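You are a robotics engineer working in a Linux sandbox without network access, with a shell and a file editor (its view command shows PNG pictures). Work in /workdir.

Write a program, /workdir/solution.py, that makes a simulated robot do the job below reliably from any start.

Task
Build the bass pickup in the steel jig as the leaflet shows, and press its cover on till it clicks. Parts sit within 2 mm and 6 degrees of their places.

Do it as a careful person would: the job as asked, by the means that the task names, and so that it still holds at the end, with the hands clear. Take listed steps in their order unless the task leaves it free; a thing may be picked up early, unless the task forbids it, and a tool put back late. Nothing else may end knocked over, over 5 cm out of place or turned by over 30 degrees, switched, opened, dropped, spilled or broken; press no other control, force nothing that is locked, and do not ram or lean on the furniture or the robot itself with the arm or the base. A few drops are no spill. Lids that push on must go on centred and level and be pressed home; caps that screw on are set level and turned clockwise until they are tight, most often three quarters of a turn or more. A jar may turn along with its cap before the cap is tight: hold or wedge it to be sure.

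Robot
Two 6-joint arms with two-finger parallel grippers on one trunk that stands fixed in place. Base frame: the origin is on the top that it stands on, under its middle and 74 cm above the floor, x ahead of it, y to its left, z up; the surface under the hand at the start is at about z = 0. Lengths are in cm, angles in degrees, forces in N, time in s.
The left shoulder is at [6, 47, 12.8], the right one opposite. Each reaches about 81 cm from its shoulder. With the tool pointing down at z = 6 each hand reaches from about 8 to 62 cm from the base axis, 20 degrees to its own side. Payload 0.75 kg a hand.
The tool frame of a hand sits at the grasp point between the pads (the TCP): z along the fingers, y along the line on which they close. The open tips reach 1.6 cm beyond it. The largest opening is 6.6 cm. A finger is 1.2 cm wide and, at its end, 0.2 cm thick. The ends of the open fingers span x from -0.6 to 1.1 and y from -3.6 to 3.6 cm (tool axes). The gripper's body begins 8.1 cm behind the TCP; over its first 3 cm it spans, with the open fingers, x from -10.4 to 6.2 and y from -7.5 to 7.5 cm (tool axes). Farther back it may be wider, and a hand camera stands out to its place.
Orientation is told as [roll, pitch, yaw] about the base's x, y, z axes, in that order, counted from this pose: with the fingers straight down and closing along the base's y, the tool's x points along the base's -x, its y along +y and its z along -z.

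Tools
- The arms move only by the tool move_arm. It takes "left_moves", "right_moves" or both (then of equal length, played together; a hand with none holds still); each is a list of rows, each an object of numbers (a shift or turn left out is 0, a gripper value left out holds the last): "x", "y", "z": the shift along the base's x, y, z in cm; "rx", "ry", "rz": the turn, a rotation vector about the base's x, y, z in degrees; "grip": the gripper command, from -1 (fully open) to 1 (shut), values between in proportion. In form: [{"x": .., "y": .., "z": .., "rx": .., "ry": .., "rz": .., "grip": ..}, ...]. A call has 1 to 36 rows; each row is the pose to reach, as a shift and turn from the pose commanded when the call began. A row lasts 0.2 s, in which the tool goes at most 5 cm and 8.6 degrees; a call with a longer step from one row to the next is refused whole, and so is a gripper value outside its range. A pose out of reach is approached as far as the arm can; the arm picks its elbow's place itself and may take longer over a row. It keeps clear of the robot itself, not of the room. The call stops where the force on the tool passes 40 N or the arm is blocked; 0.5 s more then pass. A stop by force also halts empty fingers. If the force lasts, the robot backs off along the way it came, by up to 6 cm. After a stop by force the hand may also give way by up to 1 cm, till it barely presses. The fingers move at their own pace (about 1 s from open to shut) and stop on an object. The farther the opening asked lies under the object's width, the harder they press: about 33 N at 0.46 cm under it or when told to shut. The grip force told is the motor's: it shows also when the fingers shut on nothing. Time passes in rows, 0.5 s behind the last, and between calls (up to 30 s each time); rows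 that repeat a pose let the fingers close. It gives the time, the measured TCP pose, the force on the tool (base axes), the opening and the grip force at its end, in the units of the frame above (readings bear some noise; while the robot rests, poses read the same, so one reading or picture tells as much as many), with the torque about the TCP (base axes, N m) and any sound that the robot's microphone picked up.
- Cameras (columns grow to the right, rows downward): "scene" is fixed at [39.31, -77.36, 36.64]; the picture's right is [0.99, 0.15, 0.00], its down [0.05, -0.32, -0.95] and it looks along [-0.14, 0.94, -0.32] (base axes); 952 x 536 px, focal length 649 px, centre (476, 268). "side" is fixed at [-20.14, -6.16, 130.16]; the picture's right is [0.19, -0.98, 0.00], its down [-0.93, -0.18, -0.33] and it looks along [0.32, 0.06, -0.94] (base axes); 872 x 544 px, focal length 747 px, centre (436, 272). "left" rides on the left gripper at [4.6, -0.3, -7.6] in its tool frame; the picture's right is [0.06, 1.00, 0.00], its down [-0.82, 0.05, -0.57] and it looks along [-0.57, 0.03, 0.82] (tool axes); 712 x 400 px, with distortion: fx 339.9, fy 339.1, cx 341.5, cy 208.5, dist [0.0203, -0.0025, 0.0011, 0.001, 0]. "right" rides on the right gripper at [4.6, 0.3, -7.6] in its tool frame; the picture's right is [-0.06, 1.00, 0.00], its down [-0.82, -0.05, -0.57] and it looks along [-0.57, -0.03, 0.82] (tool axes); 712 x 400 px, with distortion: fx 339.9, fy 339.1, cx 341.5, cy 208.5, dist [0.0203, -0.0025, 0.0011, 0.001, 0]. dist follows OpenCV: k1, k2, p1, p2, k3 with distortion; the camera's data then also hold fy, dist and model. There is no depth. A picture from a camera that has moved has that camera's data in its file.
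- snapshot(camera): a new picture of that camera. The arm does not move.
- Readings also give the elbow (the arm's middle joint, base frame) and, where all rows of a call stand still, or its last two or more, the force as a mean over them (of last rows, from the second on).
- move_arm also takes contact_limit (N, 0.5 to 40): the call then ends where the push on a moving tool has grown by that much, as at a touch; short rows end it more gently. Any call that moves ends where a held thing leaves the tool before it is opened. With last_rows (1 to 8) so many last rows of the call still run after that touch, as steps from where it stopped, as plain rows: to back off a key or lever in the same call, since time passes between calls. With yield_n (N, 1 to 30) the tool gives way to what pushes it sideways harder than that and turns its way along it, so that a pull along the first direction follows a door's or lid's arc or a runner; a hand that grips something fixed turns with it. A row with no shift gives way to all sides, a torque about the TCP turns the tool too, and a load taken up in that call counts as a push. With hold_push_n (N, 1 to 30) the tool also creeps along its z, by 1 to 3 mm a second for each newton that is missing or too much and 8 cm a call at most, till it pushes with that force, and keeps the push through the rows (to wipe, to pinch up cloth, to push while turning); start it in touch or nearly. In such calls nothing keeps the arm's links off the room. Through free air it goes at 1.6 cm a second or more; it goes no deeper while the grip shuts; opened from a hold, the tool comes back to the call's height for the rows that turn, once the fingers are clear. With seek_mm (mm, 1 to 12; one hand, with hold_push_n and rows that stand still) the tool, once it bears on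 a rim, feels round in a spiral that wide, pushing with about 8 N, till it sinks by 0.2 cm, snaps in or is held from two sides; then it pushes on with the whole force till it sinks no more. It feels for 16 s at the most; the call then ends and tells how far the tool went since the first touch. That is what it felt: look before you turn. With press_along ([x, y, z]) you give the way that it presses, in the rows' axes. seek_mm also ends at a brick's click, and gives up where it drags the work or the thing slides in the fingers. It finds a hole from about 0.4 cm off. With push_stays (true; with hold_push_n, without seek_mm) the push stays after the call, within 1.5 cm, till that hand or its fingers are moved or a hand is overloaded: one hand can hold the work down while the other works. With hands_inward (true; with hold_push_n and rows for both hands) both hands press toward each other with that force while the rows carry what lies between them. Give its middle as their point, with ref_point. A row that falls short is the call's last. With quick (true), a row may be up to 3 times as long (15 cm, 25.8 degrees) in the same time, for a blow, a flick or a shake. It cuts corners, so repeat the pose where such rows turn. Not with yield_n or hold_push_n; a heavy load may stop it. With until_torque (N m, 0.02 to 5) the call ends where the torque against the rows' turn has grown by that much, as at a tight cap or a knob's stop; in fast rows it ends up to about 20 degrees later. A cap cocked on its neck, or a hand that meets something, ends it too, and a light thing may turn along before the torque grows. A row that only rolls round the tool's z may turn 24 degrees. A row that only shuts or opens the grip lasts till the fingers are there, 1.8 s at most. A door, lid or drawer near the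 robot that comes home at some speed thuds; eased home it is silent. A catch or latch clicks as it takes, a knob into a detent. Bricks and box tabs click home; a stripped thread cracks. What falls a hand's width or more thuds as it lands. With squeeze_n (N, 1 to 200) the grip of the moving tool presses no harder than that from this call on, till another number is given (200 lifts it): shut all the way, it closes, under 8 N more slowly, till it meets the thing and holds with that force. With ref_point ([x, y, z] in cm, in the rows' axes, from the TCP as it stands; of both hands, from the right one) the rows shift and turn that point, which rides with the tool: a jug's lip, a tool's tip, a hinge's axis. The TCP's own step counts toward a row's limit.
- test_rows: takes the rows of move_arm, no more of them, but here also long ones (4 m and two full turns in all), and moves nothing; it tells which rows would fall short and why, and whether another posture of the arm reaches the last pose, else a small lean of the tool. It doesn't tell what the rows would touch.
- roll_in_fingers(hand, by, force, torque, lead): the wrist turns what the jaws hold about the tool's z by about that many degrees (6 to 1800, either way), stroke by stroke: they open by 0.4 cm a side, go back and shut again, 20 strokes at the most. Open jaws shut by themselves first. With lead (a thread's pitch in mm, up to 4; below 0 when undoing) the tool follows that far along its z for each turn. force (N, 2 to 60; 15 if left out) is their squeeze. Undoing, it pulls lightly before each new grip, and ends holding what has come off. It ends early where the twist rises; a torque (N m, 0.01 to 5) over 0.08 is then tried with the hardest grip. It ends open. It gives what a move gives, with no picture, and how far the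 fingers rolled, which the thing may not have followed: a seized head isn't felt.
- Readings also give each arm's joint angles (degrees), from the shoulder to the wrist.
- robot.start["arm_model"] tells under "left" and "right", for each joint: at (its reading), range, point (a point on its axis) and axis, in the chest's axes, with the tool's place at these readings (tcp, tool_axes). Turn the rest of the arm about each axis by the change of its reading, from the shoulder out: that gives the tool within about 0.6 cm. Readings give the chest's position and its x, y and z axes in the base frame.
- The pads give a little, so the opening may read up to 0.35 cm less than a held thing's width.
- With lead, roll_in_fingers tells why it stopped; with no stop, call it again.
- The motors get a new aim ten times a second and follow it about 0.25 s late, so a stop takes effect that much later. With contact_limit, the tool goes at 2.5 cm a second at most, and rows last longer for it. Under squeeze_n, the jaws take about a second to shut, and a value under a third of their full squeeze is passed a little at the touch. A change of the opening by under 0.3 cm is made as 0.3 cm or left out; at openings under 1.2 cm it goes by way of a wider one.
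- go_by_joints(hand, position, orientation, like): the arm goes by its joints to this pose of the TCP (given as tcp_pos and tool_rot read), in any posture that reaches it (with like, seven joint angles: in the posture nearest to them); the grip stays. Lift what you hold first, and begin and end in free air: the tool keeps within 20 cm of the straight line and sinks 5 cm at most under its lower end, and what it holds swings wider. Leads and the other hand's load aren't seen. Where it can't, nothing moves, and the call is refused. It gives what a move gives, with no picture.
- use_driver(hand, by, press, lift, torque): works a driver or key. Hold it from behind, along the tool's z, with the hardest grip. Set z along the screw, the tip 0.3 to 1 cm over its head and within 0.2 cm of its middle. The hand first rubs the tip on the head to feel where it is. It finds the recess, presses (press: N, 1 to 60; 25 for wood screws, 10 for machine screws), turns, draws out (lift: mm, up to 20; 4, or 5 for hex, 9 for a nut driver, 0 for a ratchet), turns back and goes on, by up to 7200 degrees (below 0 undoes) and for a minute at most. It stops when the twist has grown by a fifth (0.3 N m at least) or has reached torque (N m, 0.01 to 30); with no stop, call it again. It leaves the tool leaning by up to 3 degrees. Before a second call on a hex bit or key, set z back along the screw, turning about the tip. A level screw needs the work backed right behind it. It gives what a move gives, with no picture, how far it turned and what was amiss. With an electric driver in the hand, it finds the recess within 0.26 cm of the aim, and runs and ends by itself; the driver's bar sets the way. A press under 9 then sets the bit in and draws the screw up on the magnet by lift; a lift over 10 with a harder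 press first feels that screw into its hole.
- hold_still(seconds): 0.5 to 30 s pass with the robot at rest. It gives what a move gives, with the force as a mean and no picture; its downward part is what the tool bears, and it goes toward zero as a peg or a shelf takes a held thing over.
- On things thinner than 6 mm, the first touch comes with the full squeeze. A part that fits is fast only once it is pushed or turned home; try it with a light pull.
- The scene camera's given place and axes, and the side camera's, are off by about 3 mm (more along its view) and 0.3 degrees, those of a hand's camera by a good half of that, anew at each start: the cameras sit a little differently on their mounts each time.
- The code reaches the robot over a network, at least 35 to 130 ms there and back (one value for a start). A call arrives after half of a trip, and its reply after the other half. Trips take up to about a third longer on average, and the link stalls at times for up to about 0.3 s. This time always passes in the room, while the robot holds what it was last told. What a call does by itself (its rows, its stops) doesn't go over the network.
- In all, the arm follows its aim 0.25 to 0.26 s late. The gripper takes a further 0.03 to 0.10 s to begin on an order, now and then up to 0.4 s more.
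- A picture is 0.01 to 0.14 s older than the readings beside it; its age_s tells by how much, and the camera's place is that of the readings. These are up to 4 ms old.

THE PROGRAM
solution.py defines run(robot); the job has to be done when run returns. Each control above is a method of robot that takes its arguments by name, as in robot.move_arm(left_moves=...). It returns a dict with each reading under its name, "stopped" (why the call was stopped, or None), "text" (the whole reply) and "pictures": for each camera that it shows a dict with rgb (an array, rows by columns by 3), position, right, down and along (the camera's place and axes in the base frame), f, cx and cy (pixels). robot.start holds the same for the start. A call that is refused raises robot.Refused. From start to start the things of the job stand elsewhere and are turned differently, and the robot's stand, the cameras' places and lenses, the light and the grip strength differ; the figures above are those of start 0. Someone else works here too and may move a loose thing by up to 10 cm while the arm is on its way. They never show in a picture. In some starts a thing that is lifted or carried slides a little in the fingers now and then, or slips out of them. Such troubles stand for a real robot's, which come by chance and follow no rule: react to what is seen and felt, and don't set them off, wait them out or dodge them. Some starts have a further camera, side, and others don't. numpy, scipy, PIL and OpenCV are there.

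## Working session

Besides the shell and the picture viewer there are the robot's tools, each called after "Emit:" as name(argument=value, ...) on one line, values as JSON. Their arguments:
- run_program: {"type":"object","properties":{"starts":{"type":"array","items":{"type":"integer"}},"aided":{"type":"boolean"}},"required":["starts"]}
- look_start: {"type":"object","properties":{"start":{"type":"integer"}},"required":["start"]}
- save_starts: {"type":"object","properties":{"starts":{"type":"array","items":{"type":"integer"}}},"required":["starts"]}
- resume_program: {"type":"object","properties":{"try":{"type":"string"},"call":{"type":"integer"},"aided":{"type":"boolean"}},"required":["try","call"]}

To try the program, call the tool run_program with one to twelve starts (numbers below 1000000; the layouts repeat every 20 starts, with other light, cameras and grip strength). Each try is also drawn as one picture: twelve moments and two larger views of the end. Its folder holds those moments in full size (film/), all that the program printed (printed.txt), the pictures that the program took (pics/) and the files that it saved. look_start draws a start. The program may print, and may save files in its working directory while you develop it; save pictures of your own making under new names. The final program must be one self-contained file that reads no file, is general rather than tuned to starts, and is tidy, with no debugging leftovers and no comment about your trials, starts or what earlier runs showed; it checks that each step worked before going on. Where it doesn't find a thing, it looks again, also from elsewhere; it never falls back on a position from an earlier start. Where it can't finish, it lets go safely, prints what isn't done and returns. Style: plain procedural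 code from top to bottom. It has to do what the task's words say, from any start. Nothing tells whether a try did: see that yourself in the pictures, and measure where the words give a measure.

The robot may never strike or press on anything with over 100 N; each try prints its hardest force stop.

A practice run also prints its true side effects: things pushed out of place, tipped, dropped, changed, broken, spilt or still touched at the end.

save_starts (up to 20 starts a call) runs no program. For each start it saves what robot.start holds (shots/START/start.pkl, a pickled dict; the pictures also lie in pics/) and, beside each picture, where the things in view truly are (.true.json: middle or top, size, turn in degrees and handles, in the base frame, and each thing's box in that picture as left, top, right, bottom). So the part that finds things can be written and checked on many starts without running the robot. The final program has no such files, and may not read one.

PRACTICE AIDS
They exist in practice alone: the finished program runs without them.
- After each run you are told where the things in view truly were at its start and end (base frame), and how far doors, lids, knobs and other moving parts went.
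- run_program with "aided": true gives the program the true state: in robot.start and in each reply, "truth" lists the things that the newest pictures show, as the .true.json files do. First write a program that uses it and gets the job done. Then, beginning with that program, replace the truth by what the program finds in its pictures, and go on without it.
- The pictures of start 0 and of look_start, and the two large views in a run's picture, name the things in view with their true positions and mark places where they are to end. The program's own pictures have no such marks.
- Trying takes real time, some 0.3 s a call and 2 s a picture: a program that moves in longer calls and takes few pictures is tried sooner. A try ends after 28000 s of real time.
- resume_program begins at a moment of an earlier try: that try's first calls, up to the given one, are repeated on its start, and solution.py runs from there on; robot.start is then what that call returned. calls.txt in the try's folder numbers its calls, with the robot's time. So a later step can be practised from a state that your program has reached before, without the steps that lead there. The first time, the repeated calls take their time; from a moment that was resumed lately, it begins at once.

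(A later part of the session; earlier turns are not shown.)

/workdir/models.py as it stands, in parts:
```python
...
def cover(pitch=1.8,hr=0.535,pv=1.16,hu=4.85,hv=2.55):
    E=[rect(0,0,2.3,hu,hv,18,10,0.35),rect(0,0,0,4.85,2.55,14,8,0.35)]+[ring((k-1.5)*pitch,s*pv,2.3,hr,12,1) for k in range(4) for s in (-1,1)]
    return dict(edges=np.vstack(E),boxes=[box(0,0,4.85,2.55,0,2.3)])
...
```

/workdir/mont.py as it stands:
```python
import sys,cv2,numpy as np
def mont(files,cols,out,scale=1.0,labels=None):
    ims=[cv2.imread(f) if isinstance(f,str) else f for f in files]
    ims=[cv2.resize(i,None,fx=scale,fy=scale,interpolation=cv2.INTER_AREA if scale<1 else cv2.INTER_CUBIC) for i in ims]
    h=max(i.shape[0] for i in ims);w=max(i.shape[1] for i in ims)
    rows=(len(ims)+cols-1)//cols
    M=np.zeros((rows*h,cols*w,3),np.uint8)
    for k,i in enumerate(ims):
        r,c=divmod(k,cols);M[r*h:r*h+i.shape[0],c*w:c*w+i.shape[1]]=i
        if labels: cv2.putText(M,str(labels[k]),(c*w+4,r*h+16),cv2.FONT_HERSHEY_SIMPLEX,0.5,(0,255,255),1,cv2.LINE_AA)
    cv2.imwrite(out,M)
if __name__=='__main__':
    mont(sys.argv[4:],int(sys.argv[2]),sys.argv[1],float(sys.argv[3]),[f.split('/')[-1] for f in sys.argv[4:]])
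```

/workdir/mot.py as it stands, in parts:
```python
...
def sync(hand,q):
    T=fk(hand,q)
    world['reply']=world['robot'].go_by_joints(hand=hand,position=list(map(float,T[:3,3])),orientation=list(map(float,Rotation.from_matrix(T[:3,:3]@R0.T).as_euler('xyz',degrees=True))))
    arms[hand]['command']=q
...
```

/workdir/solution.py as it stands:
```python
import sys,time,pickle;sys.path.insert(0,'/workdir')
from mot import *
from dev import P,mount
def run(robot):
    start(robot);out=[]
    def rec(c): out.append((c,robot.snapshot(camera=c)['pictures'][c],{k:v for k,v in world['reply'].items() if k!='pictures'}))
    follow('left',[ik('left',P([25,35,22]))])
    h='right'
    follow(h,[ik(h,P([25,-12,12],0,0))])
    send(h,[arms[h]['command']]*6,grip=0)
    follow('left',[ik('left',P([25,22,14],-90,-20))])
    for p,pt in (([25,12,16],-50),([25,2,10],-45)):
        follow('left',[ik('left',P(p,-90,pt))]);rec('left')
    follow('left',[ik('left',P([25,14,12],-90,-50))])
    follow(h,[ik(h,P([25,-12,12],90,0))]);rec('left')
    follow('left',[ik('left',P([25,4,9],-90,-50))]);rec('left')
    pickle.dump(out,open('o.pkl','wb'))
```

View /workdir/tmp/a.png

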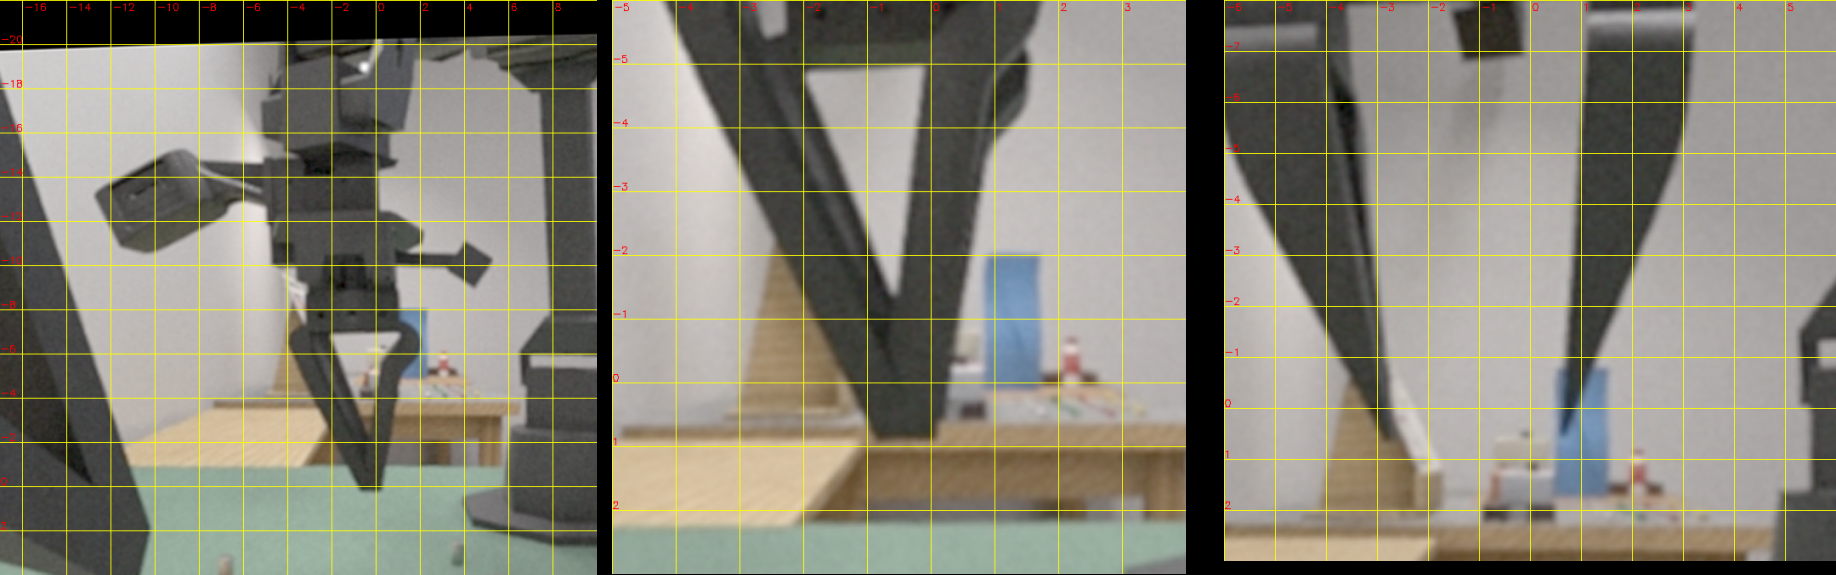

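```bash
cd /workdir
mkdir -p parts; cat > parts/p1_geometry.py <<'E'
"""Builds the bass pickup in its jig: base plate, two bars, two coils, eight poles, cover.

Lengths are in cm. A pose is a 4 x 4 matrix. A part's frame sits in the middle of its
underside, with x along its length and z up.
"""
import cv2
import numpy as np
from scipy.spatial.transform import Rotation

SIDE = {"left": 1, "right": -1}
TOOL_DOWN = np.diag([-1.0, 1.0, -1.0, 1.0])
UPPER_ARM, FOREARM, HAND, ELBOW_SET = 30.594, 30.0, 20.0, 11.31

state = {}
arms = {}


class Trouble(Exception):
    """A step did not go as planned."""


# ---------------------------------------------------------------- poses

def turn(axis, degrees):
    """Poses turned about axis 0, 1 or 2."""
    angle = np.radians(degrees)
    pose = np.tile(np.eye(4), np.shape(angle) + (1, 1))
    i, j = (axis + 1) % 3, (axis + 2) % 3
    pose[..., i, i] = pose[..., j, j] = np.cos(angle)
    pose[..., j, i] = np.sin(angle)
    pose[..., i, j] = -np.sin(angle)
    return pose


def shift(x=0.0, y=0.0, z=0.0):
    offset = np.stack(np.broadcast_arrays(x, y, z), -1)
    pose = np.tile(np.eye(4), offset.shape[:-1] + (1, 1))
    pose[..., :3, 3] = offset
    return pose


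def invert(pose):
    return np.linalg.inv(pose)


def apply(pose, points):
    return np.asarray(points) @ np.swapaxes(pose[..., :3, :3], -1, -2) + pose[..., None, :3, 3]


def from_twist(twist):
    """The pose for a shift and a rotation vector (radians)."""
    pose = shift(*twist[:3])
    pose[:3, :3] = cv2.Rodrigues(np.array(twist[3:], float))[0]
    return pose


def to_twist(pose):
    return np.concatenate([pose[..., :3, 3], Rotation.from_matrix(pose[..., :3, :3]).as_rotvec()], -1)


def heading(pose):
    return np.degrees(np.arctan2(pose[1, 0], pose[0, 0]))


def tilt(pose):
    return np.degrees(np.arccos(np.clip(pose[..., 2, 2], -1, 1)))


def unit(vector):
    return vector / (np.linalg.norm(vector, axis=-1, keepdims=True) + 1e-12)


def grid(*axes):
    return [a.ravel() for a in np.meshgrid(*axes, indexing="ij")]


# ---------------------------------------------------------------- arm model

def shoulder(hand):
    return shift(6, 47 * SIDE[hand], 12.8)


def forward(hand, q):
    """The tool pose that six joint angles give on an ideal arm."""
    q, sign = np.moveaxis(q, -1, 0), -SIDE[hand]
    return (shoulder(hand) @ turn(2, sign * q[0]) @ turn(1, q[1] + ELBOW_SET) @ shift(z=UPPER_ARM)
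            @ turn(1, q[2] - ELBOW_SET) @ shift(z=FOREARM) @ turn(2, sign * q[3]) @ turn(1, q[4])
            @ turn(2, sign * q[5]) @ shift(z=HAND))


def backward(hand, tool):
    """The joint angles of an ideal arm for a tool pose."""
    x, y, z = np.moveaxis(tool[..., :3, 3] - HAND * tool[..., :3, 2] - shoulder(hand)[:3, 3], -1, 0)
    bend = np.arccos(np.clip((x * x + y * y + z * z - UPPER_ARM ** 2 - FOREARM ** 2)
                             / (2 * UPPER_ARM * FOREARM), -1, 1))
    lean = np.arctan2(np.hypot(x, y), z) - np.arctan2(FOREARM * np.sin(bend), UPPER_ARM + FOREARM * np.cos(bend))
    waist, lean, bend = np.degrees([np.arctan2(y, x), lean, bend])
    wrist = turn(1, -lean - bend) @ turn(2, -waist) @ tool
    roll, spin = np.degrees([np.arctan2(wrist[..., 1, 2], wrist[..., 0, 2]),
                             np.arctan2(wrist[..., 2, 1], -wrist[..., 2, 0])])
    sign = -SIDE[hand]
    return np.stack([sign * waist, lean - ELBOW_SET, bend + ELBOW_SET, sign * roll, tilt(wrist), sign * spin], -1)


def weight_load(q):
    """How hard the arm's own weight loads the shoulder and the elbow (about 1 at work)."""
    elbow = np.sin(np.radians(q[..., 1] + q[..., 2]))
    return np.stack([0.92 * np.sin(np.radians(q[..., 1] + ELBOW_SET)) + 0.6 * elbow, elbow], -1)


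# What is unknown about each arm, with its likely size: six joint offsets and the bending of
# two joints (degrees), then the twists of the arm's foot and of its camera.
ARM_DOUBT = np.array([2, 1, 1, 3, 2, 4, 0.5, 0.5,
                      0.15, 0.15, 0.15, 0.002, 0.002, 0.002,
                      0.2, 0.2, 0.35, 0.004, 0.004, 0.004])


def joint_error(q, errors):
    error = errors[:6] + np.zeros_like(q)
    error[..., 1:3] += errors[6:8] * (weight_load(q) - 1)
    return error


def foot_error(hand, errors):
    return shoulder(hand) @ from_twist(errors[8:14]) @ invert(shoulder(hand))


def tool_pose(hand, q, errors=None):
    """Where the tool truly is when the joints read q."""
    errors = arms[hand]["errors"] if errors is None else errors
    return foot_error(hand, errors) @ forward(hand, q + joint_error(q, errors))


def joints_for(hand, tool):
    """What the joints read when the tool truly is at this pose."""
    errors = arms[hand]["errors"]
    q = backward(hand, invert(foot_error(hand, errors)) @ tool)
    return q - joint_error(q - errors[:6], errors)


def camera_mount(hand, errors=None):
    errors = arms[hand]["errors"] if errors is None else errors
    return arms[hand]["mount"] @ from_twist(errors[14:])


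def camera_pose(view):
    return tool_pose(view["hand"], view["q"]) @ camera_mount(view["hand"])


def jig_pose(place=None):
    x, y, yaw = state["jig"] if place is None else place
    return shift(x, y) @ turn(2, yaw)


def calibration_misfit(values):
    """How badly a guess of the jig's place and of both arms' errors explains all sightings."""
    misfit = []
    for hand, errors in zip(SIDE, values[3:].reshape(2, -1)):
        arm = arms[hand]
        to_camera = invert(camera_mount(hand, errors))
        misfit.append(errors / ARM_DOUBT)
        for seen, weight in arm["finger sightings"]:
            misfit.append(weight @ to_twist(invert(seen) @ to_camera))
        if arm["jig sightings"]:
            q, seen, weight = (np.array(column) for column in zip(*arm["jig sightings"]))
            expected = to_camera @ invert(tool_pose(hand, q, errors)) @ jig_pose(values[:3])
            miss = (weight @ to_twist(invert(seen) @ expected)[..., None])[..., 0]
            misfit.append((miss / (1 + (miss ** 2).sum(1, keepdims=True) / 40) ** 0.25).ravel())
    return np.concatenate(misfit)


def calibrate(rounds=2):
    """Updates the jig's place and the errors of both arms."""
    values = np.concatenate([state["jig"]] + [arms[hand]["errors"] for hand in SIDE])
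    scale = np.concatenate([[3, 3, 10], ARM_DOUBT, ARM_DOUBT])
    for _ in range(rounds):
        misfit = calibration_misfit(values)
        slope = np.array([calibration_misfit(values + step) - misfit for step in np.diag(scale * 1e-4)]) / 1e-4
        values = values - scale * np.linalg.solve(slope @ slope.T + 0.01 * np.eye(len(values)), slope @ misfit)
    state["jig"] = values[:3]
    for hand, errors in zip(SIDE, values[3:].reshape(2, -1)):
        arms[hand]["errors"] = errors


E
cat > parts/p2_motion.py <<'E'
# ---------------------------------------------------------------- motion

WIDEST = 6.6
JOINT_LOW = np.array([-65, -90, 24, -150, 12, -172])
JOINT_HIGH = np.array([76.4, 66, 170, 150, 123, 172])


def read_pose(hand):
    reply = state["reply"]
    pose = shift(*reply[hand + "_tcp_pos"])
    pose[:3, :3] = Rotation.from_euler("xyz", reply[hand + "_tool_rot"], degrees=True).as_matrix()
    return pose @ TOOL_DOWN


def read_joints(hand):
    return backward(hand, read_pose(hand))


def read_opening(hand):
    return state["reply"][hand + "_gripper_width"]


def tool_now(hand):
    return tool_pose(hand, read_joints(hand))


def slack(q):
    """The command lead that just bears the arm's weight, and the further lead that friction takes up."""
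    load = weight_load(q)[0]
    return np.array([0, -0.95 * load, -0.4, 0, 0, 0]), np.array([0.03, 0.45 + 0.5 * abs(load), 0.12, 0, 0, 0])


def as_row(start, pose):
    step = np.concatenate([pose[:3, 3] - start[:3, 3], np.degrees(to_twist(pose @ invert(start))[3:])])
    return dict(zip(("x", "y", "z", "rx", "ry", "rz"), map(float, step)))


def set_command(hand, q):
    """Sends the arm to q outright, after which the pose that it is commanded to is known."""
    pose = forward(hand, q)
    angles = Rotation.from_matrix((pose @ TOOL_DOWN)[:3, :3]).as_euler("xyz", degrees=True)
    state["reply"] = state["robot"].go_by_joints(hand=hand, position=pose[:3, 3].tolist(), orientation=angles.tolist())
    arms[hand].update(command=q, lead=np.zeros(6), way=np.zeros(6))


def back_off(hand):
    """Lifts the hand a little after a call that left its commanded pose unknown."""
    state["reply"] = state["robot"].move_arm(**{hand + "_moves": [{"z": z} for z in (1.0, 2.5, 4.0, 4.0)]})
    q = np.clip(read_joints(hand), JOINT_LOW, JOINT_HIGH - 1)
    set_command(hand, q + slack(q)[0])


def send(hand, commands, opening=None, **options):
    """Plays joint commands as rows of tool poses."""
    arm, poses = arms[hand], []
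    start, last = forward(hand, arm["command"]), arm["command"]
    for command in commands:
        path = forward(hand, np.linspace(last, command, 13))
        step = np.linalg.norm(to_twist(invert(path[:-1]) @ path[1:]).reshape(-1, 2, 3), axis=2)
        count = int(12 * (step / [4.5, 0.125]).max()) + 1
        poses += list(forward(hand, np.linspace(last, command, count + 1)[1:]))
        last = command
    while poses:
        rows = []
        for pose in poses[:36]:
            row = as_row(start, pose)
            if np.linalg.norm([row["rx"], row["ry"], row["rz"]]) > 80:
                break
            rows.append(row if opening is None else dict(row, grip=float(1 - 2 * min(opening, WIDEST) / WIDEST)))
        reply = state["reply"] = state["robot"].move_arm(**{hand + "_moves": rows}, **options)
        start, poses = poses[len(rows) - 1], poses[len(rows):]
        if reply["stopped"] or "out of reach" in reply["text"] or \
                np.linalg.norm(read_pose(hand)[:3, 3] - start[:3, 3]) > 4:
            back_off(hand)
            raise Trouble("the %s arm was stopped: %s" % (hand, reply["stopped"] or "it fell short"))
    arm["command"] = last


def follow(hand, path, opening=None, learn=0.5):
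    """Moves through joint readings, leading each joint by its sag and friction.

    The move ends with a small shake of the shoulder's command, which lets the joints come to
    rest close to their aim. What they still miss is added to the lead.
    """
    arm, last, commands = arms[hand], read_joints(hand), []
    for q in path:
        arm["way"] = np.where(abs(q - last) > 0.02, np.sign(q - last), arm["way"] * [1, 0, 1, 1, 1, 1])
        sag, friction = slack(q)
        way = arm["way"][1]
        lead = sag + arm["lead"] + arm["way"] * friction + [0, arm["shoulder lead"][way], 0, 0, 0, 0]
        if way and not commands:
            commands.append(last + lead)
        commands.append(q + lead)
        last = q
    rest, shake = commands[-1].copy(), np.array([0, 0.4, 0, 0, 0, 0])
    rest[1] = last[1] + sag[1]
    commands = commands + commands[-1:] if way else commands[:-1]
    send(hand, commands + [rest - shake, rest + shake, rest], opening)
    miss = learn * np.clip(last - read_joints(hand), -0.5, 0.5)
    arm["lead"] = np.clip(arm["lead"] + miss * [1, 0, 1, 1, 1, 1], -0.8, 0.8)
    if way:
        arm["shoulder lead"][way] = np.clip(arm["shoulder lead"][way] + miss[1], -1, 1)


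def reachable(q):
    return np.all((q > JOINT_LOW - 4) & (q < JOINT_HIGH + [0.4, 2, 4, 4, 2, 2]), -1)


def glide(hand, goal, opening=None, pace=1.5):
    """Moves the tool along a straight line and slows down toward its end."""
    start = tool_now(hand)
    twist = to_twist(invert(start) @ goal)
    count = int(max(np.linalg.norm(twist[:3]) / pace, np.linalg.norm(twist[3:]) / 0.08)) + 2
    shares = 1 - (1 - np.arange(1, count + 1) / count) ** 1.6
    path = joints_for(hand, np.array([start @ from_twist(twist * share) for share in shares]))
    if not reachable(path[-1]):
        raise Trouble("the %s arm cannot reach there" % hand)
    follow(hand, np.clip(path, JOINT_LOW - 4, JOINT_HIGH + [0.4, 2, 4, 4, 2, 2]), opening)


def settle(hand, goal, point, across=0.04, upright=0.07, tries=7):
    """Creeps until a point that rides with the tool is where the goal pose puts it.

    Small errors are left to the light joints, since the shoulder sticks. Returns the miss.
    """
    point = np.append(point, 1)
    weight = np.array([1, 1, 0.6, 2, 2, 4])

    def gap(tools, tool):
        return np.concatenate([((tools - tool) @ point)[..., :3], to_twist(tools @ invert(tool))[..., 3:]], -1)

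    for attempt in range(tries + 1):
        q = read_joints(hand)
        tool = tool_pose(hand, q)
        miss = gap(goal, tool)
        ease = 1 + 0.1 * attempt
        if attempt == tries or (np.hypot(*miss[:2]) + 3 * max(abs(miss[5]) - 0.004, 0) < across * ease
                                and abs(miss[2]) < upright * ease and np.hypot(*miss[3:5]) < 0.025):
            return miss
        slope = (gap(tool_pose(hand, q + 0.01 * np.eye(6)), tool) / 0.01 * weight).T
        step = np.linalg.solve(slope, miss * weight)
        if abs(step[1]) < 0.3:
            step = np.insert(np.linalg.lstsq(np.delete(slope, 1, 1), miss * weight, rcond=None)[0], 1, 0)
            step *= 0.6 if np.linalg.norm(miss[:3]) < 0.12 else 0.8
        step = np.clip(step, -3, 3)
        sag = slack(q)
        kept = arms[hand]["command"] - q - sag[0] - arms[hand]["way"] * sag[1]
        arms[hand]["lead"] = np.clip(kept * [1, 0, 1, 1, 1, 1], -0.8, 0.8)
        follow(hand, [np.minimum(q + step, JOINT_HIGH + [0.4, 2, 4, 4, 2, 2])], learn=0.5 if step[1] else 0)


def set_opening(hand, opening, rows=4, **options):
    send(hand, [arms[hand]["command"]] * rows, opening, **options)


def wake(robot):
    state.update(robot=robot, reply=robot.start)
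    for hand in SIDE:
        arms[hand] = {"errors": np.zeros(len(ARM_DOUBT)), "shoulder lead": {-1: -0.2, 0: 0.0, 1: -0.1},
                      "mount": invert(read_pose(hand)) @ picture_pose(robot.start["pictures"][hand]),
                      "finger sightings": [], "jig sightings": []}
    for hand in SIDE:
        q = read_joints(hand)
        set_command(hand, q + slack(q)[0])


E
cat > parts/p3_vision.py <<'E'
# ---------------------------------------------------------------- edge models
# An edge point is a row of position, direction and kind (1 where the inside is the darker side).

def edge_line(start, end, count, kind=0):
    start, end = np.array(start, float), np.array(end, float)
    share = (np.arange(count)[:, None] + 0.5) / count
    return np.c_[start + (end - start) * share, np.tile(unit(end - start), (count, 1)), np.full(count, kind)]


def edge_rectangle(x, y, z, half_x, half_y, corner, kind=0, spacing=0.45):
    rows = []
    for sign in (1, -1):
        along_x, along_y = sign * (half_x - corner), sign * (half_y - corner)
        for start, end, half in (([x - along_x, y - sign * half_y, z], [x + along_x, y - sign * half_y, z], half_x),
                                 ([x + sign * half_x, y - along_y, z], [x + sign * half_x, y + along_y, z], half_y)):
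            rows.append(edge_line(start, end, int(2 * half / spacing) + 2, kind))
    return np.vstack(rows)


def edge_circle(x, y, z, radius, count, kind=0):
    angle = np.arange(count) * 2 * np.pi / count
    return np.c_[x + radius * np.cos(angle), y + radius * np.sin(angle), np.full(count, z),
                 -np.sin(angle), np.cos(angle), np.zeros(count), np.full(count, kind)]


def block(x, y, half_x, half_y, bottom, top):
    return [x - half_x, y - half_y, bottom, x + half_x, y + half_y, top]


def model(edges, blocks):
    return {"edges": np.vstack(edges), "blocks": np.array(blocks, float).reshape(-1, 6)}


ROWS = (-1.175, 1.175)
HOLES = (-2.7, -0.9, 0.9, 2.7)
PINS = (-4.05, 4.05)
POLE_RADIUS = 0.475
SIZE = {"jig": (14.4, 9.0, 2.0), "plate": (9.2, 4.6, 1.0), "bar": (6.0, 1.2, 0.8), "coil": (9.0, 2.2, 1.3),
        "pole": (0.95, 0.95, 1.8), "cover": (9.7, 5.1, 2.3)}
MODELS = {
    "jig": model([edge_rectangle(0, 0, 2, 7.2, 4.49, 0.4, spacing=0.6), edge_rectangle(0, 0, 2, 4.745, 2.447, 0.2, 1)],
                 [block(0, 0, 7.2, 4.5, 0, 1.7)]),
    "plate": model([edge_rectangle(x, 0, 1.0, 0.59, 2.3, 0.25) for x in (-4.01, 4.01)]
                   + [edge_line([-3.3, y, 0.36], [3.3, y, 0.36], 14) for y in (-2.3, 2.3)]
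                   + [edge_rectangle(0, 0, 0, 4.6, 2.3, 0.3, spacing=0.9)]
                   + [edge_rectangle(0, y, 0.36, 3.09, 0.73, 0.15, 1) for y in ROWS]
                   + [edge_circle(x, y, 1.8, 0.09, 4) for x in PINS for y in ROWS],
                   [block(0, 0, 4.6, 2.3, 0, 0.36)] + [block(x, 0, 0.59, 2.3, 0, 1.0) for x in (-4.01, 4.01)]),
    "bar": model([edge_rectangle(0, 0, 0.8, 3, 0.6, 0.1, spacing=0.3), edge_rectangle(0, 0, 0, 3, 0.6, 0.1)],
                 [block(0, 0, 3, 0.6, 0, 0.8)]),
    "coil": model([edge_rectangle(0, 0, 1.27, 4.5, 1.1, 0.55), edge_rectangle(0, 0, 0, 4.5, 1.1, 0.55, spacing=0.9)]
                  + [edge_circle(x, 0, 1.3, 0.57, 14, 1) for x in HOLES]
                  + [edge_circle(x, 0, 1.3, 0.185, 8, 1) for x in PINS],
                  [block(0, 0, 4.5, 1.1, 0, 1.27)]),
    "pole": model([edge_circle(0, 0, 1.8, 0.44, 24, -1)], [block(0, 0, 0.42, 0.42, 0, 1.8)]),
    "cover": model([edge_rectangle(0, 0, 2.3, 4.85, 2.55, 0.35), edge_rectangle(0, 0, 0, 4.85, 2.55, 0.35, spacing=0.7)]
                   + [edge_circle(x, y, 2.3, 0.535, 12, 1) for x in HOLES for y in ROWS],
                   [block(0, 0, 4.85, 2.55, 0, 2.3)]),
}

# The corners of a fingertip and the ways in which the finger's edges run up from them, in the
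# tool frame, for the finger on the +y side of a shut gripper.
TIP_FRONT, TIP_BACK = np.array([0.93, 0.0, 1.6]), np.array([-0.02, 0.0, 1.6])
UP_FRONT, UP_BACK = np.array([0.15, 0.42, -1.0]), np.array([-0.48, 0.08, -1.0])
TIP_THICKNESS = np.array([0.0, 0.1, 0.0])
PINCH = (TIP_FRONT + TIP_BACK) / 2


def on_finger(points, opening, side):
    return (np.asarray(points) + [0, opening / 2, 0]) * [1, side, 1]


def finger_model(opening):
    lines = ((TIP_FRONT + TIP_THICKNESS + 0.3 * UP_FRONT, TIP_FRONT + TIP_THICKNESS + 3 * UP_FRONT, 14),
             (0.85 * TIP_FRONT + 0.15 * TIP_BACK, 0.15 * TIP_FRONT + 0.85 * TIP_BACK, 8),
             (TIP_BACK + 0.3 * UP_BACK, TIP_BACK + 3 * UP_BACK, 14))
    return model([edge_line(*on_finger(ends, opening, side), count) for *ends, count in lines for side in (1, -1)], [])


def block_corners(box):
    return np.stack(grid(box[[0, 3]], box[[1, 4]], box[[2, 5]]), 1)


# ---------------------------------------------------------------- pictures

def picture_pose(picture):
    pose = shift(*picture["position"])
    left, _, right = np.linalg.svd(np.c_[picture["right"], picture["down"], picture["along"]])
    pose[:3, :3] = left @ right
    return pose


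def project(view, points):
    """The pixels of points given in the camera's frame."""
    depth = np.maximum(points[..., 2], 0.3)
    x, y = points[..., 0] / depth, points[..., 1] / depth
    k1, k2, p1, p2, k3 = view["dist"]
    r = np.minimum(x * x + y * y, 3)
    grow = 1 + r * (k1 + r * (k2 + r * k3))
    return np.stack([x * grow + 2 * p1 * x * y + p2 * (r + 2 * x * x),
                     y * grow + p1 * (r + 2 * y * y) + 2 * p2 * x * y], -1) * view["focal"] + view["centre"]


def without(view, outlines, margin):
    """The view with the hulls of some point sets (in the camera's frame) masked out."""
    covered = np.zeros_like(view["free"])
    for points in outlines:
        cv2.fillConvexPoly(covered, cv2.convexHull(np.round(project(view, points)).astype(np.int32)), 1)
    covered = cv2.dilate(covered, cv2.getStructuringElement(cv2.MORPH_ELLIPSE, (2 * margin + 1,) * 2))
    return dict(view, free=view["free"] & (1 - covered))


def make_view(hand, picture, opening):
    view = {"hand": hand, "opening": opening, "image": picture["rgb"].astype(np.float32), "cache": {},
            "q": backward(hand, picture_pose(picture) @ invert(arms[hand]["mount"])),
            "focal": np.array([picture["f"], picture.get("fy", picture["f"])]),
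            "centre": np.array([picture["cx"], picture["cy"]]), "dist": picture.get("dist", np.zeros(5)),
            "free": np.ones(picture["rgb"].shape[:2], np.uint8)}
    blade = [TIP_FRONT, TIP_BACK, TIP_FRONT + TIP_THICKNESS, TIP_FRONT + TIP_THICKNESS + 6 * UP_FRONT,
             TIP_BACK + 7 * UP_BACK, TIP_FRONT + 7 * np.array([0.15, 0.08, -1])]
    carriage = [[2.8, 0.55, -4.5], [2.8, 3.2, -4.5], [2.0, 0.45, -3.6], [2.0, 0.55, -6.5], [2.0, 3.2, -6.5]]
    to_camera = invert(camera_mount(hand))
    return without(view, [apply(to_camera, on_finger(points, opening, side))
                          for points in (blade, carriage) for side in (1, -1)], 4)


def look(hand):
    return make_view(hand, state["robot"].snapshot(camera=hand)["pictures"][hand], read_opening(hand))


def hidden(blocks, points, eye):
    """Which points lie behind one of the blocks, seen from the eye."""
    if not len(blocks):
        return np.zeros(len(points), bool)
    ray = eye - points
    ray = np.where(abs(ray) < 1e-9, 1e-9, ray)
    low, high = (blocks[:, None, :3] + 0.035 - points) / ray, (blocks[:, None, 3:] - 0.035 - points) / ray
    enter, leave = np.minimum(low, high).max(2), np.maximum(low, high).min(2)
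    return ((leave > np.maximum(enter, 0)) & (enter < 1)).any(0)


def edges_in_view(view, shape, pose):
    """The edge points of a shape that face the camera, with their pixels and directions there."""
    edges = shape["edges"]
    edges = edges[~hidden(shape["blocks"], edges[:, :3], invert(pose)[:3, 3])]
    pixels = project(view, apply(pose, edges[:, :3]))
    return edges, pixels, unit(project(view, apply(pose, edges[:, :3] + 0.01 * edges[:, 3:6])) - pixels)


def is_free(view, pixels):
    height, width = view["free"].shape
    x, y = np.moveaxis(np.round(pixels).astype(int), -1, 0)
    inside = (x > 2) & (x < width - 3) & (y > 2) & (y < height - 3)
    return inside & (view["free"][np.clip(y, 0, height - 1), np.clip(x, 0, width - 1)] > 0)


def measure_edges(view, shape, pose, reach):
    """Looks across each edge of a shape for the picture's edge: points, normals, offsets, contrasts."""
    edges, pixels, along = edges_in_view(view, shape, pose)
    keep = is_free(view, pixels)
    edges, pixels, along = edges[keep], pixels[keep], along[keep]
    normal = np.c_[-along[:, 1], along[:, 0]]
    if not len(edges):
        return edges[:, :3], normal, np.zeros(0), np.zeros(0)
    steps = np.arange(-reach - 1.5, reach + 1.6, 0.5)
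    profile = sum(cv2.remap(view["image"], ((pixels + side * along)[:, None] + steps[:, None] * normal[:, None])
                            .astype(np.float32), None, cv2.INTER_CUBIC, borderMode=cv2.BORDER_REPLICATE)
                  for side in (-1, 0, 1)) / 3
    change, steps = profile[:, 3:] - profile[:, :-3], (steps[3:] + steps[:-3]) / 2
    contrast = np.linalg.norm(change, axis=2) / (profile.mean((1, 2))[:, None] + 30)
    contrast[edges[:, 6:] * change.sum(2) < 0] = 0
    middle = contrast[:, 1:-1]
    peaks = (middle >= contrast[:, :-2]) & (middle > contrast[:, 2:]) & (middle > 0.02)
    merit = peaks * np.sqrt(middle) * np.exp(-0.5 * (steps[1:-1] / (0.6 * reach)) ** 2)
    best, index = merit.argmax(1) + 1, np.arange(len(edges))
    before, at, after = (contrast[index, best + k] for k in (-1, 0, 1))
    offset = steps[best] + np.clip(0.25 * (before - after) / np.minimum(before - 2 * at + after, -1e-9), -0.5, 0.5)
    return edges[:, :3], normal, offset, np.where(merit.max(1) > 0, at, 0)


def fit(view, shape, pose, doubt, expected=None, reaches=(6, 4, 3, 2, 2)):
    """Fits a shape's pose in the camera's frame to the picture's edges.

    doubt is the likely error of the expected pose, as a twist in the shape's frame. The result
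    tells the pose, how many edge points were in view and which share of them the picture bears out.
    """
    expected = pose if expected is None else expected
    prior = np.diag(1 / np.square(doubt))
    for reach in reaches:
        points, normal, offset, contrast = measure_edges(view, shape, pose, reach)
        seen = apply(pose, points)
        pull = normal * view["focal"] / seen[:, 2:]
        pull = np.c_[pull, -(pull * seen[:, :2]).sum(1) / seen[:, 2]] @ pose[:3, :3]
        slope = np.c_[pull, np.cross(points, pull)]
        step, astray = np.zeros(6), to_twist(invert(expected) @ pose)
        for scale in (0.5 * reach, 0.3 * reach, max(0.2 * reach, 0.5)):
            weight = np.minimum(contrast / 0.15, 1) / (1 + ((offset - slope @ step) / scale) ** 2) ** 2
            knowledge = (slope.T * weight) @ slope + prior
            step = np.linalg.solve(knowledge, slope.T @ (weight * offset) - prior @ astray)
        pose = pose @ from_twist(step)
    agree = np.minimum(contrast / 0.06, 1) * (abs(offset - slope @ step) < 0.8)
    return {"pose": pose, "count": len(points), "share": agree.sum() / max(len(points), 1), "knowledge": knowledge}


def edge_maps(view):
    """How near each pixel is to an edge, for eight directions of the edge."""
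    if "edges" not in view["cache"]:
        image = cv2.GaussianBlur(view["image"], (0, 0), 1.0)
        dx, dy = cv2.Sobel(image, -1, 1, 0) / 8, cv2.Sobel(image, -1, 0, 1) / 8
        xx, xy, yy = (dx * dx).sum(2), (dx * dy).sum(2), (dy * dy).sum(2)
        contrast = np.sqrt(xx + yy) / (cv2.GaussianBlur(image.mean(2), (0, 0), 3) + 30)
        strength, angle = np.clip((contrast - 0.012) / 0.05, 0, 1), 0.5 * np.arctan2(2 * xy, xx - yy)
        view["cache"]["edges"] = np.array([
            cv2.GaussianBlur(cv2.dilate((strength * np.cos(angle - k * np.pi / 8) ** 8).astype(np.float32),
                                        np.ones((3, 3))), (0, 0), 1.2) for k in range(8)])
    return view["cache"]["edges"]


def slide(view, shape, poses, radius, count):
    """Slides each pose across the picture and returns the few that match its edges best."""
    maps, found = edge_maps(view), []
    steps = np.arange(-radius, radius + 1, 2)
    offsets = np.stack(grid(steps, steps), 1)
    for pose in poses:
        _, pixels, along = edges_in_view(view, shape, pose)
        direction = np.round(np.arctan2(-along[:, 0], along[:, 1]) / (np.pi / 8)).astype(int) % 8
        moved = np.round(pixels[:, None] + offsets).astype(int)
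        free = is_free(view, moved)
        moved *= free[..., None]
        score = (maps[direction[:, None], moved[..., 1], moved[..., 0]] * free).sum(0) / (free.sum(0) + 0.2 * len(pixels))
        score = score.astype(np.float32).reshape(len(steps), -1)
        peaks = np.flatnonzero(score == cv2.dilate(score, np.ones((5, 5))))
        for k in peaks[np.argsort(-score.ravel()[peaks])[:2]]:
            sideways = np.append(offsets[k] / view["focal"] * pose[2, 3], 0)
            found.append((score.ravel()[k], shift(*sideways) @ pose))
    return [pose for _, pose in sorted(found, key=lambda entry: -entry[0])[:count]]


def merit(match):
    return match["share"] * match["count"] / (match["count"] + 10)


def locate(view, shape, poses, doubt, radius, count=4):
    """The best fit of a shape near any of some guessed poses."""
    return max((fit(view, shape, pose, doubt) for pose in slide(view, shape, poses, radius, count)), key=merit)


E
cat > build.py <<'E'
import glob
open('/workdir/prog.py','w').write(''.join(open(f).read() for f in sorted(glob.glob('/workdir/parts/p*.py'))).rstrip()+'\n')
E
cat > dbg.py <<'E'
import prog,cv2,numpy as np
from mont import mont
np.set_printoptions(suppress=True,precision=2,linewidth=200)
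def draw(v,items,scale=2,pad=20,gamma=0.7,mask=False):
    "items: list of (shape,pose in camera)"
    im=(255*(v['image'][:,:,::-1]/255)**gamma).astype(np.uint8)
    if mask: im[v['free']==0,0]=140
    im=cv2.resize(im,None,fx=scale,fy=scale,interpolation=cv2.INTER_CUBIC);allp=[]
    for M,T in items:
        P,n,off,g=prog.measure_edges(v,M,T,2)
        if not len(P): continue
        px=prog.project(v,prog.apply(T,P));allp.append(px)
        for p,o,gg in zip(px,off,g):
            cv2.circle(im,tuple(np.round(((p+0.5)*scale-0.5)*16).astype(int)),16,(0,255,0) if gg>0.04 and abs(o)<0.8 else (255,0,255),-1,cv2.LINE_AA,4)
    if pad is None or not allp: return im
    px=np.vstack(allp);lo=(np.maximum(px.min(0)-pad,0)*scale).astype(int);hi=((px.max(0)+pad)*scale).astype(int)
    return im[lo[1]:hi[1],lo[0]:hi[0]]
class Fake:
    def __init__(s,start): s.start=start
    def go_by_joints(s,**k): return s.start
E
python3 build.py; cat > t6.py <<'E'
import pickle
from dbg import *
from prog import *
V=[]
for s in range(20):
    st=pickle.load(open(f'shots/{s}/start.pkl','rb'));wake(Fake(st))
    for h in SIDE:
        v=make_view(h,st['pictures'][h],6.6);v['m']=v['free'].copy();v['free'][:]=1
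        V.append([v,invert(arms[h]['mount']),None,len(V)])
o=pickle.load(open('runs/018_start0/o.pkl','rb'));wake(Fake(pickle.load(open('shots/0/start.pkl','rb'))))
for c,p,r in o[:3]:
    v=make_view(c,p,r['right_gripper_width']);v['m']=v['free'].copy();v['free'][:]=1;V.append([v,invert(arms[c]['mount']),None,40])
D=[.2,.2,.3,.004,.004,.004]
for e in V:
    e[2]=locate(e[0],finger_model(e[0]['opening']),[shift(z=z)@e[1] for z in (-.6,-.3,0,.3,.6)],D,20)['pose']
PN=[(prog.TIP_FRONT,0),(prog.TIP_BACK,0),(prog.UP_FRONT,0),(prog.UP_FRONT,1),(prog.UP_BACK,0),(prog.UP_BACK,1),(prog.TIP_THICKNESS,1),(prog.TIP_FRONT,1),(prog.TIP_BACK,1)]
nP=len(PN)
for R in (6,5,4,3,3,2,2,2):
    As=[];bs=[];ws=[];H0=np.zeros((nP+6*41,)*2);g0=np.zeros(len(H0))
    for v,T0,T,k in V:
        M=finger_model(v['opening']);P,n,off,g=measure_edges(v,M,T,R)
        idx=[np.argmin(np.abs(M['edges'][:,:3]-p).sum(1)) for p in P]
        seen=apply(T,P);a=n*v['focal']/seen[:,2:];a=np.c_[a,-(a*seen[:,:2]).sum(1)/seen[:,2]]@T[:3,:3]
        A=np.zeros((len(P),len(H0)));sl=slice(nP+6*k,nP+6*k+6);A[:,sl]=np.c_[a,np.cross(P,a)]
        for j,(arr,i) in enumerate(PN):
            arr[i]+=1e-3;dE=(finger_model(v['opening'])['edges']-M['edges'])[idx,:3]/1e-3;arr[i]-=1e-3;A[:,j]=(a*dE).sum(1)
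        As.append(A);bs.append(off);ws.append(np.minimum(g/.15,1))
        W=np.diag(1/np.square(D));H0[sl,sl]=W;g0[sl]=-W@to_twist(invert(T0)@T)
    A=np.vstack(As);b=np.concatenate(bs);w0=np.concatenate(ws);x=np.zeros(len(H0));H0[:nP,:nP]=np.eye(nP)*10
    for c in (R*.6,R*.4,R*.3):
        w=w0/(1+((b-A@x)/c)**2)**2;x=np.linalg.solve((A.T*w)@A+H0,A.T@(w*b)+g0)
    for j,(arr,i) in enumerate(PN): arr[i]+=x[j]
    for e in V: e[2]=e[2]@from_twist(x[nP+6*e[3]:nP+6*e[3]+6])
print([round(float(a[i]),3) for a,i in PN],np.sqrt((w*(b-A@x)**2).sum()/w.sum()))
E=np.array([to_twist(invert(e[1])@e[2]) for e in V]);print(E[:40].mean(0),E[:40].std(0),E[1],E[40])
print([round(fit(e[0],finger_model(e[0]['opening']),e[2],D)['share'],2) for e in V[::2]])
ims=[]
for k in (2,40,41,42):
    v=V[k][0];im=draw(v,[(finger_model(v['opening']),V[k][2])],1,None)
    cs,_=cv2.findContours(1-v['m'],cv2.RETR_LIST,cv2.CHAIN_APPROX_NONE);cv2.drawContours(im,cs,-1,(0,255,255),1);ims.append(im)
mont(ims,2,'tmp/a.png')
E
python3 t6.py
```

```text
[0.837, -0.125, 0.205, 0.416, -0.348, 0.093, 0.296, -0.0, -0.004] 0.13673137897065943
[-0.   -0.03  0.03  0.    0.    0.  ] [0.15 0.13 0.16 0.   0.   0.  ] [ 0.23  0.24  0.05 -0.    0.    0.  ] [ 0.22  0.24  0.04 -0.   -0.    0.  ]
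[np.float32(1.0), np.float32(1.0), np.float32(0.97), np.float32(1.0), np.float32(0.99), np.float32(1.0), np.float32(1.0), np.float32(1.0), np.float32(1.0), np.float32(0.75), np.float32(1.0), np.float32(1.0), np.float32(0.98), np.float32(0.99), np.float32(1.0), np.float32(1.0), np.float32(1.0), np.float32(0.81), np.float32(1.0), np.float32(1.0), np.float32(1.0), np.float32(1.0)]
```

View /workdir/tmp/a.png

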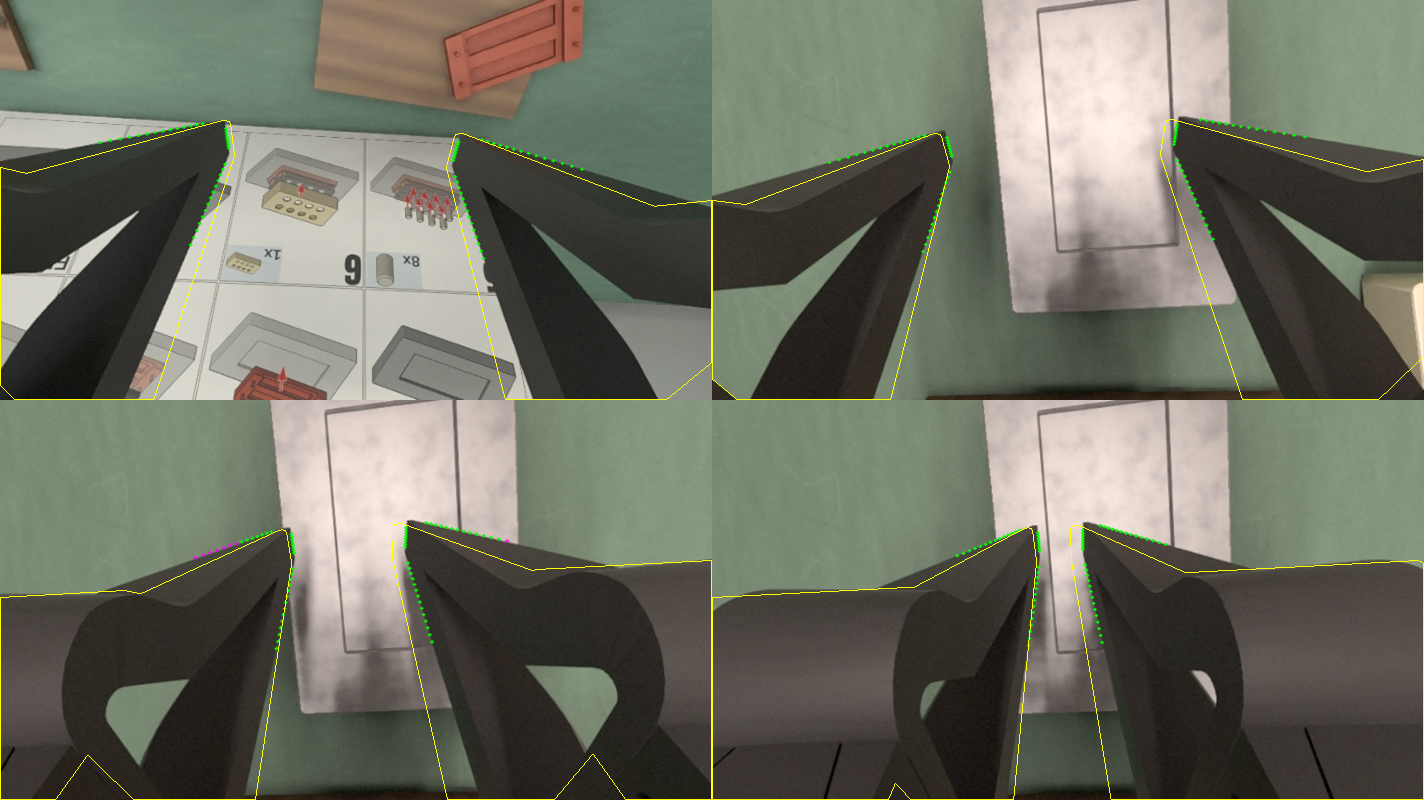

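```bash
cd /workdir; python3 - <<'E'
s=open('parts/p3_vision.py').read()
s=s.replace("np.array([0.93, 0.0, 1.6]), np.array([-0.02, 0.0, 1.6])","np.array([0.84, 0.0, 1.6]), np.array([-0.125, 0.0, 1.6])")
s=s.replace("np.array([0.15, 0.42, -1.0]), np.array([-0.48, 0.08, -1.0])","np.array([0.205, 0.416, -1.0]), np.array([-0.348, 0.093, -1.0])").replace("np.array([0.0, 0.1, 0.0])","np.array([0.0, 0.296, 0.0])")
s=s.replace("[2.0, 0.55, -6.5], [2.0, 3.2, -6.5]]","[0.5, 0.6, -6.5], [0.5, 3.2, -6.5]]").replace("TIP_FRONT + 7 * np.array([0.15, 0.08, -1])]","TIP_FRONT + 7 * UP_FRONT * [1, 0.22, 1]]")
open('parts/p3_vision.py','w').write(s)
E
python3 build.py
cat > solution.py <<'E'
import sys,time,pickle;sys.path.insert(0,'/workdir')
from prog import *
def run(robot):
    t=time.time();wake(robot);out=[]
    def T(x,y,z,p): return shift(x,y,z)@turn(1,p)@TOOL_DOWN
    def go(h,t): follow(h,[joints_for(h,t)],learn=0)
    for h in SIDE: go(h,T(20,38*SIDE[h],22,20))
    for h,ys in (('left',(38,24,10)),('right',(-31,-19,-7))):
        for x,p,yy in ((14,30,ys),(30,25,ys[::-1])):
            for y in yy:
                go(h,T(x,y,20,p));out.append((h,robot.snapshot(camera=h)['pictures'][h],read_opening(h)))
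        go(h,T(20,38*SIDE[h],22,20))
    pickle.dump((robot.start,out),open('o.pkl','wb'));print(time.strftime('%H:%M:%S'),time.time()-t)
E
```

```text
(no output)
```

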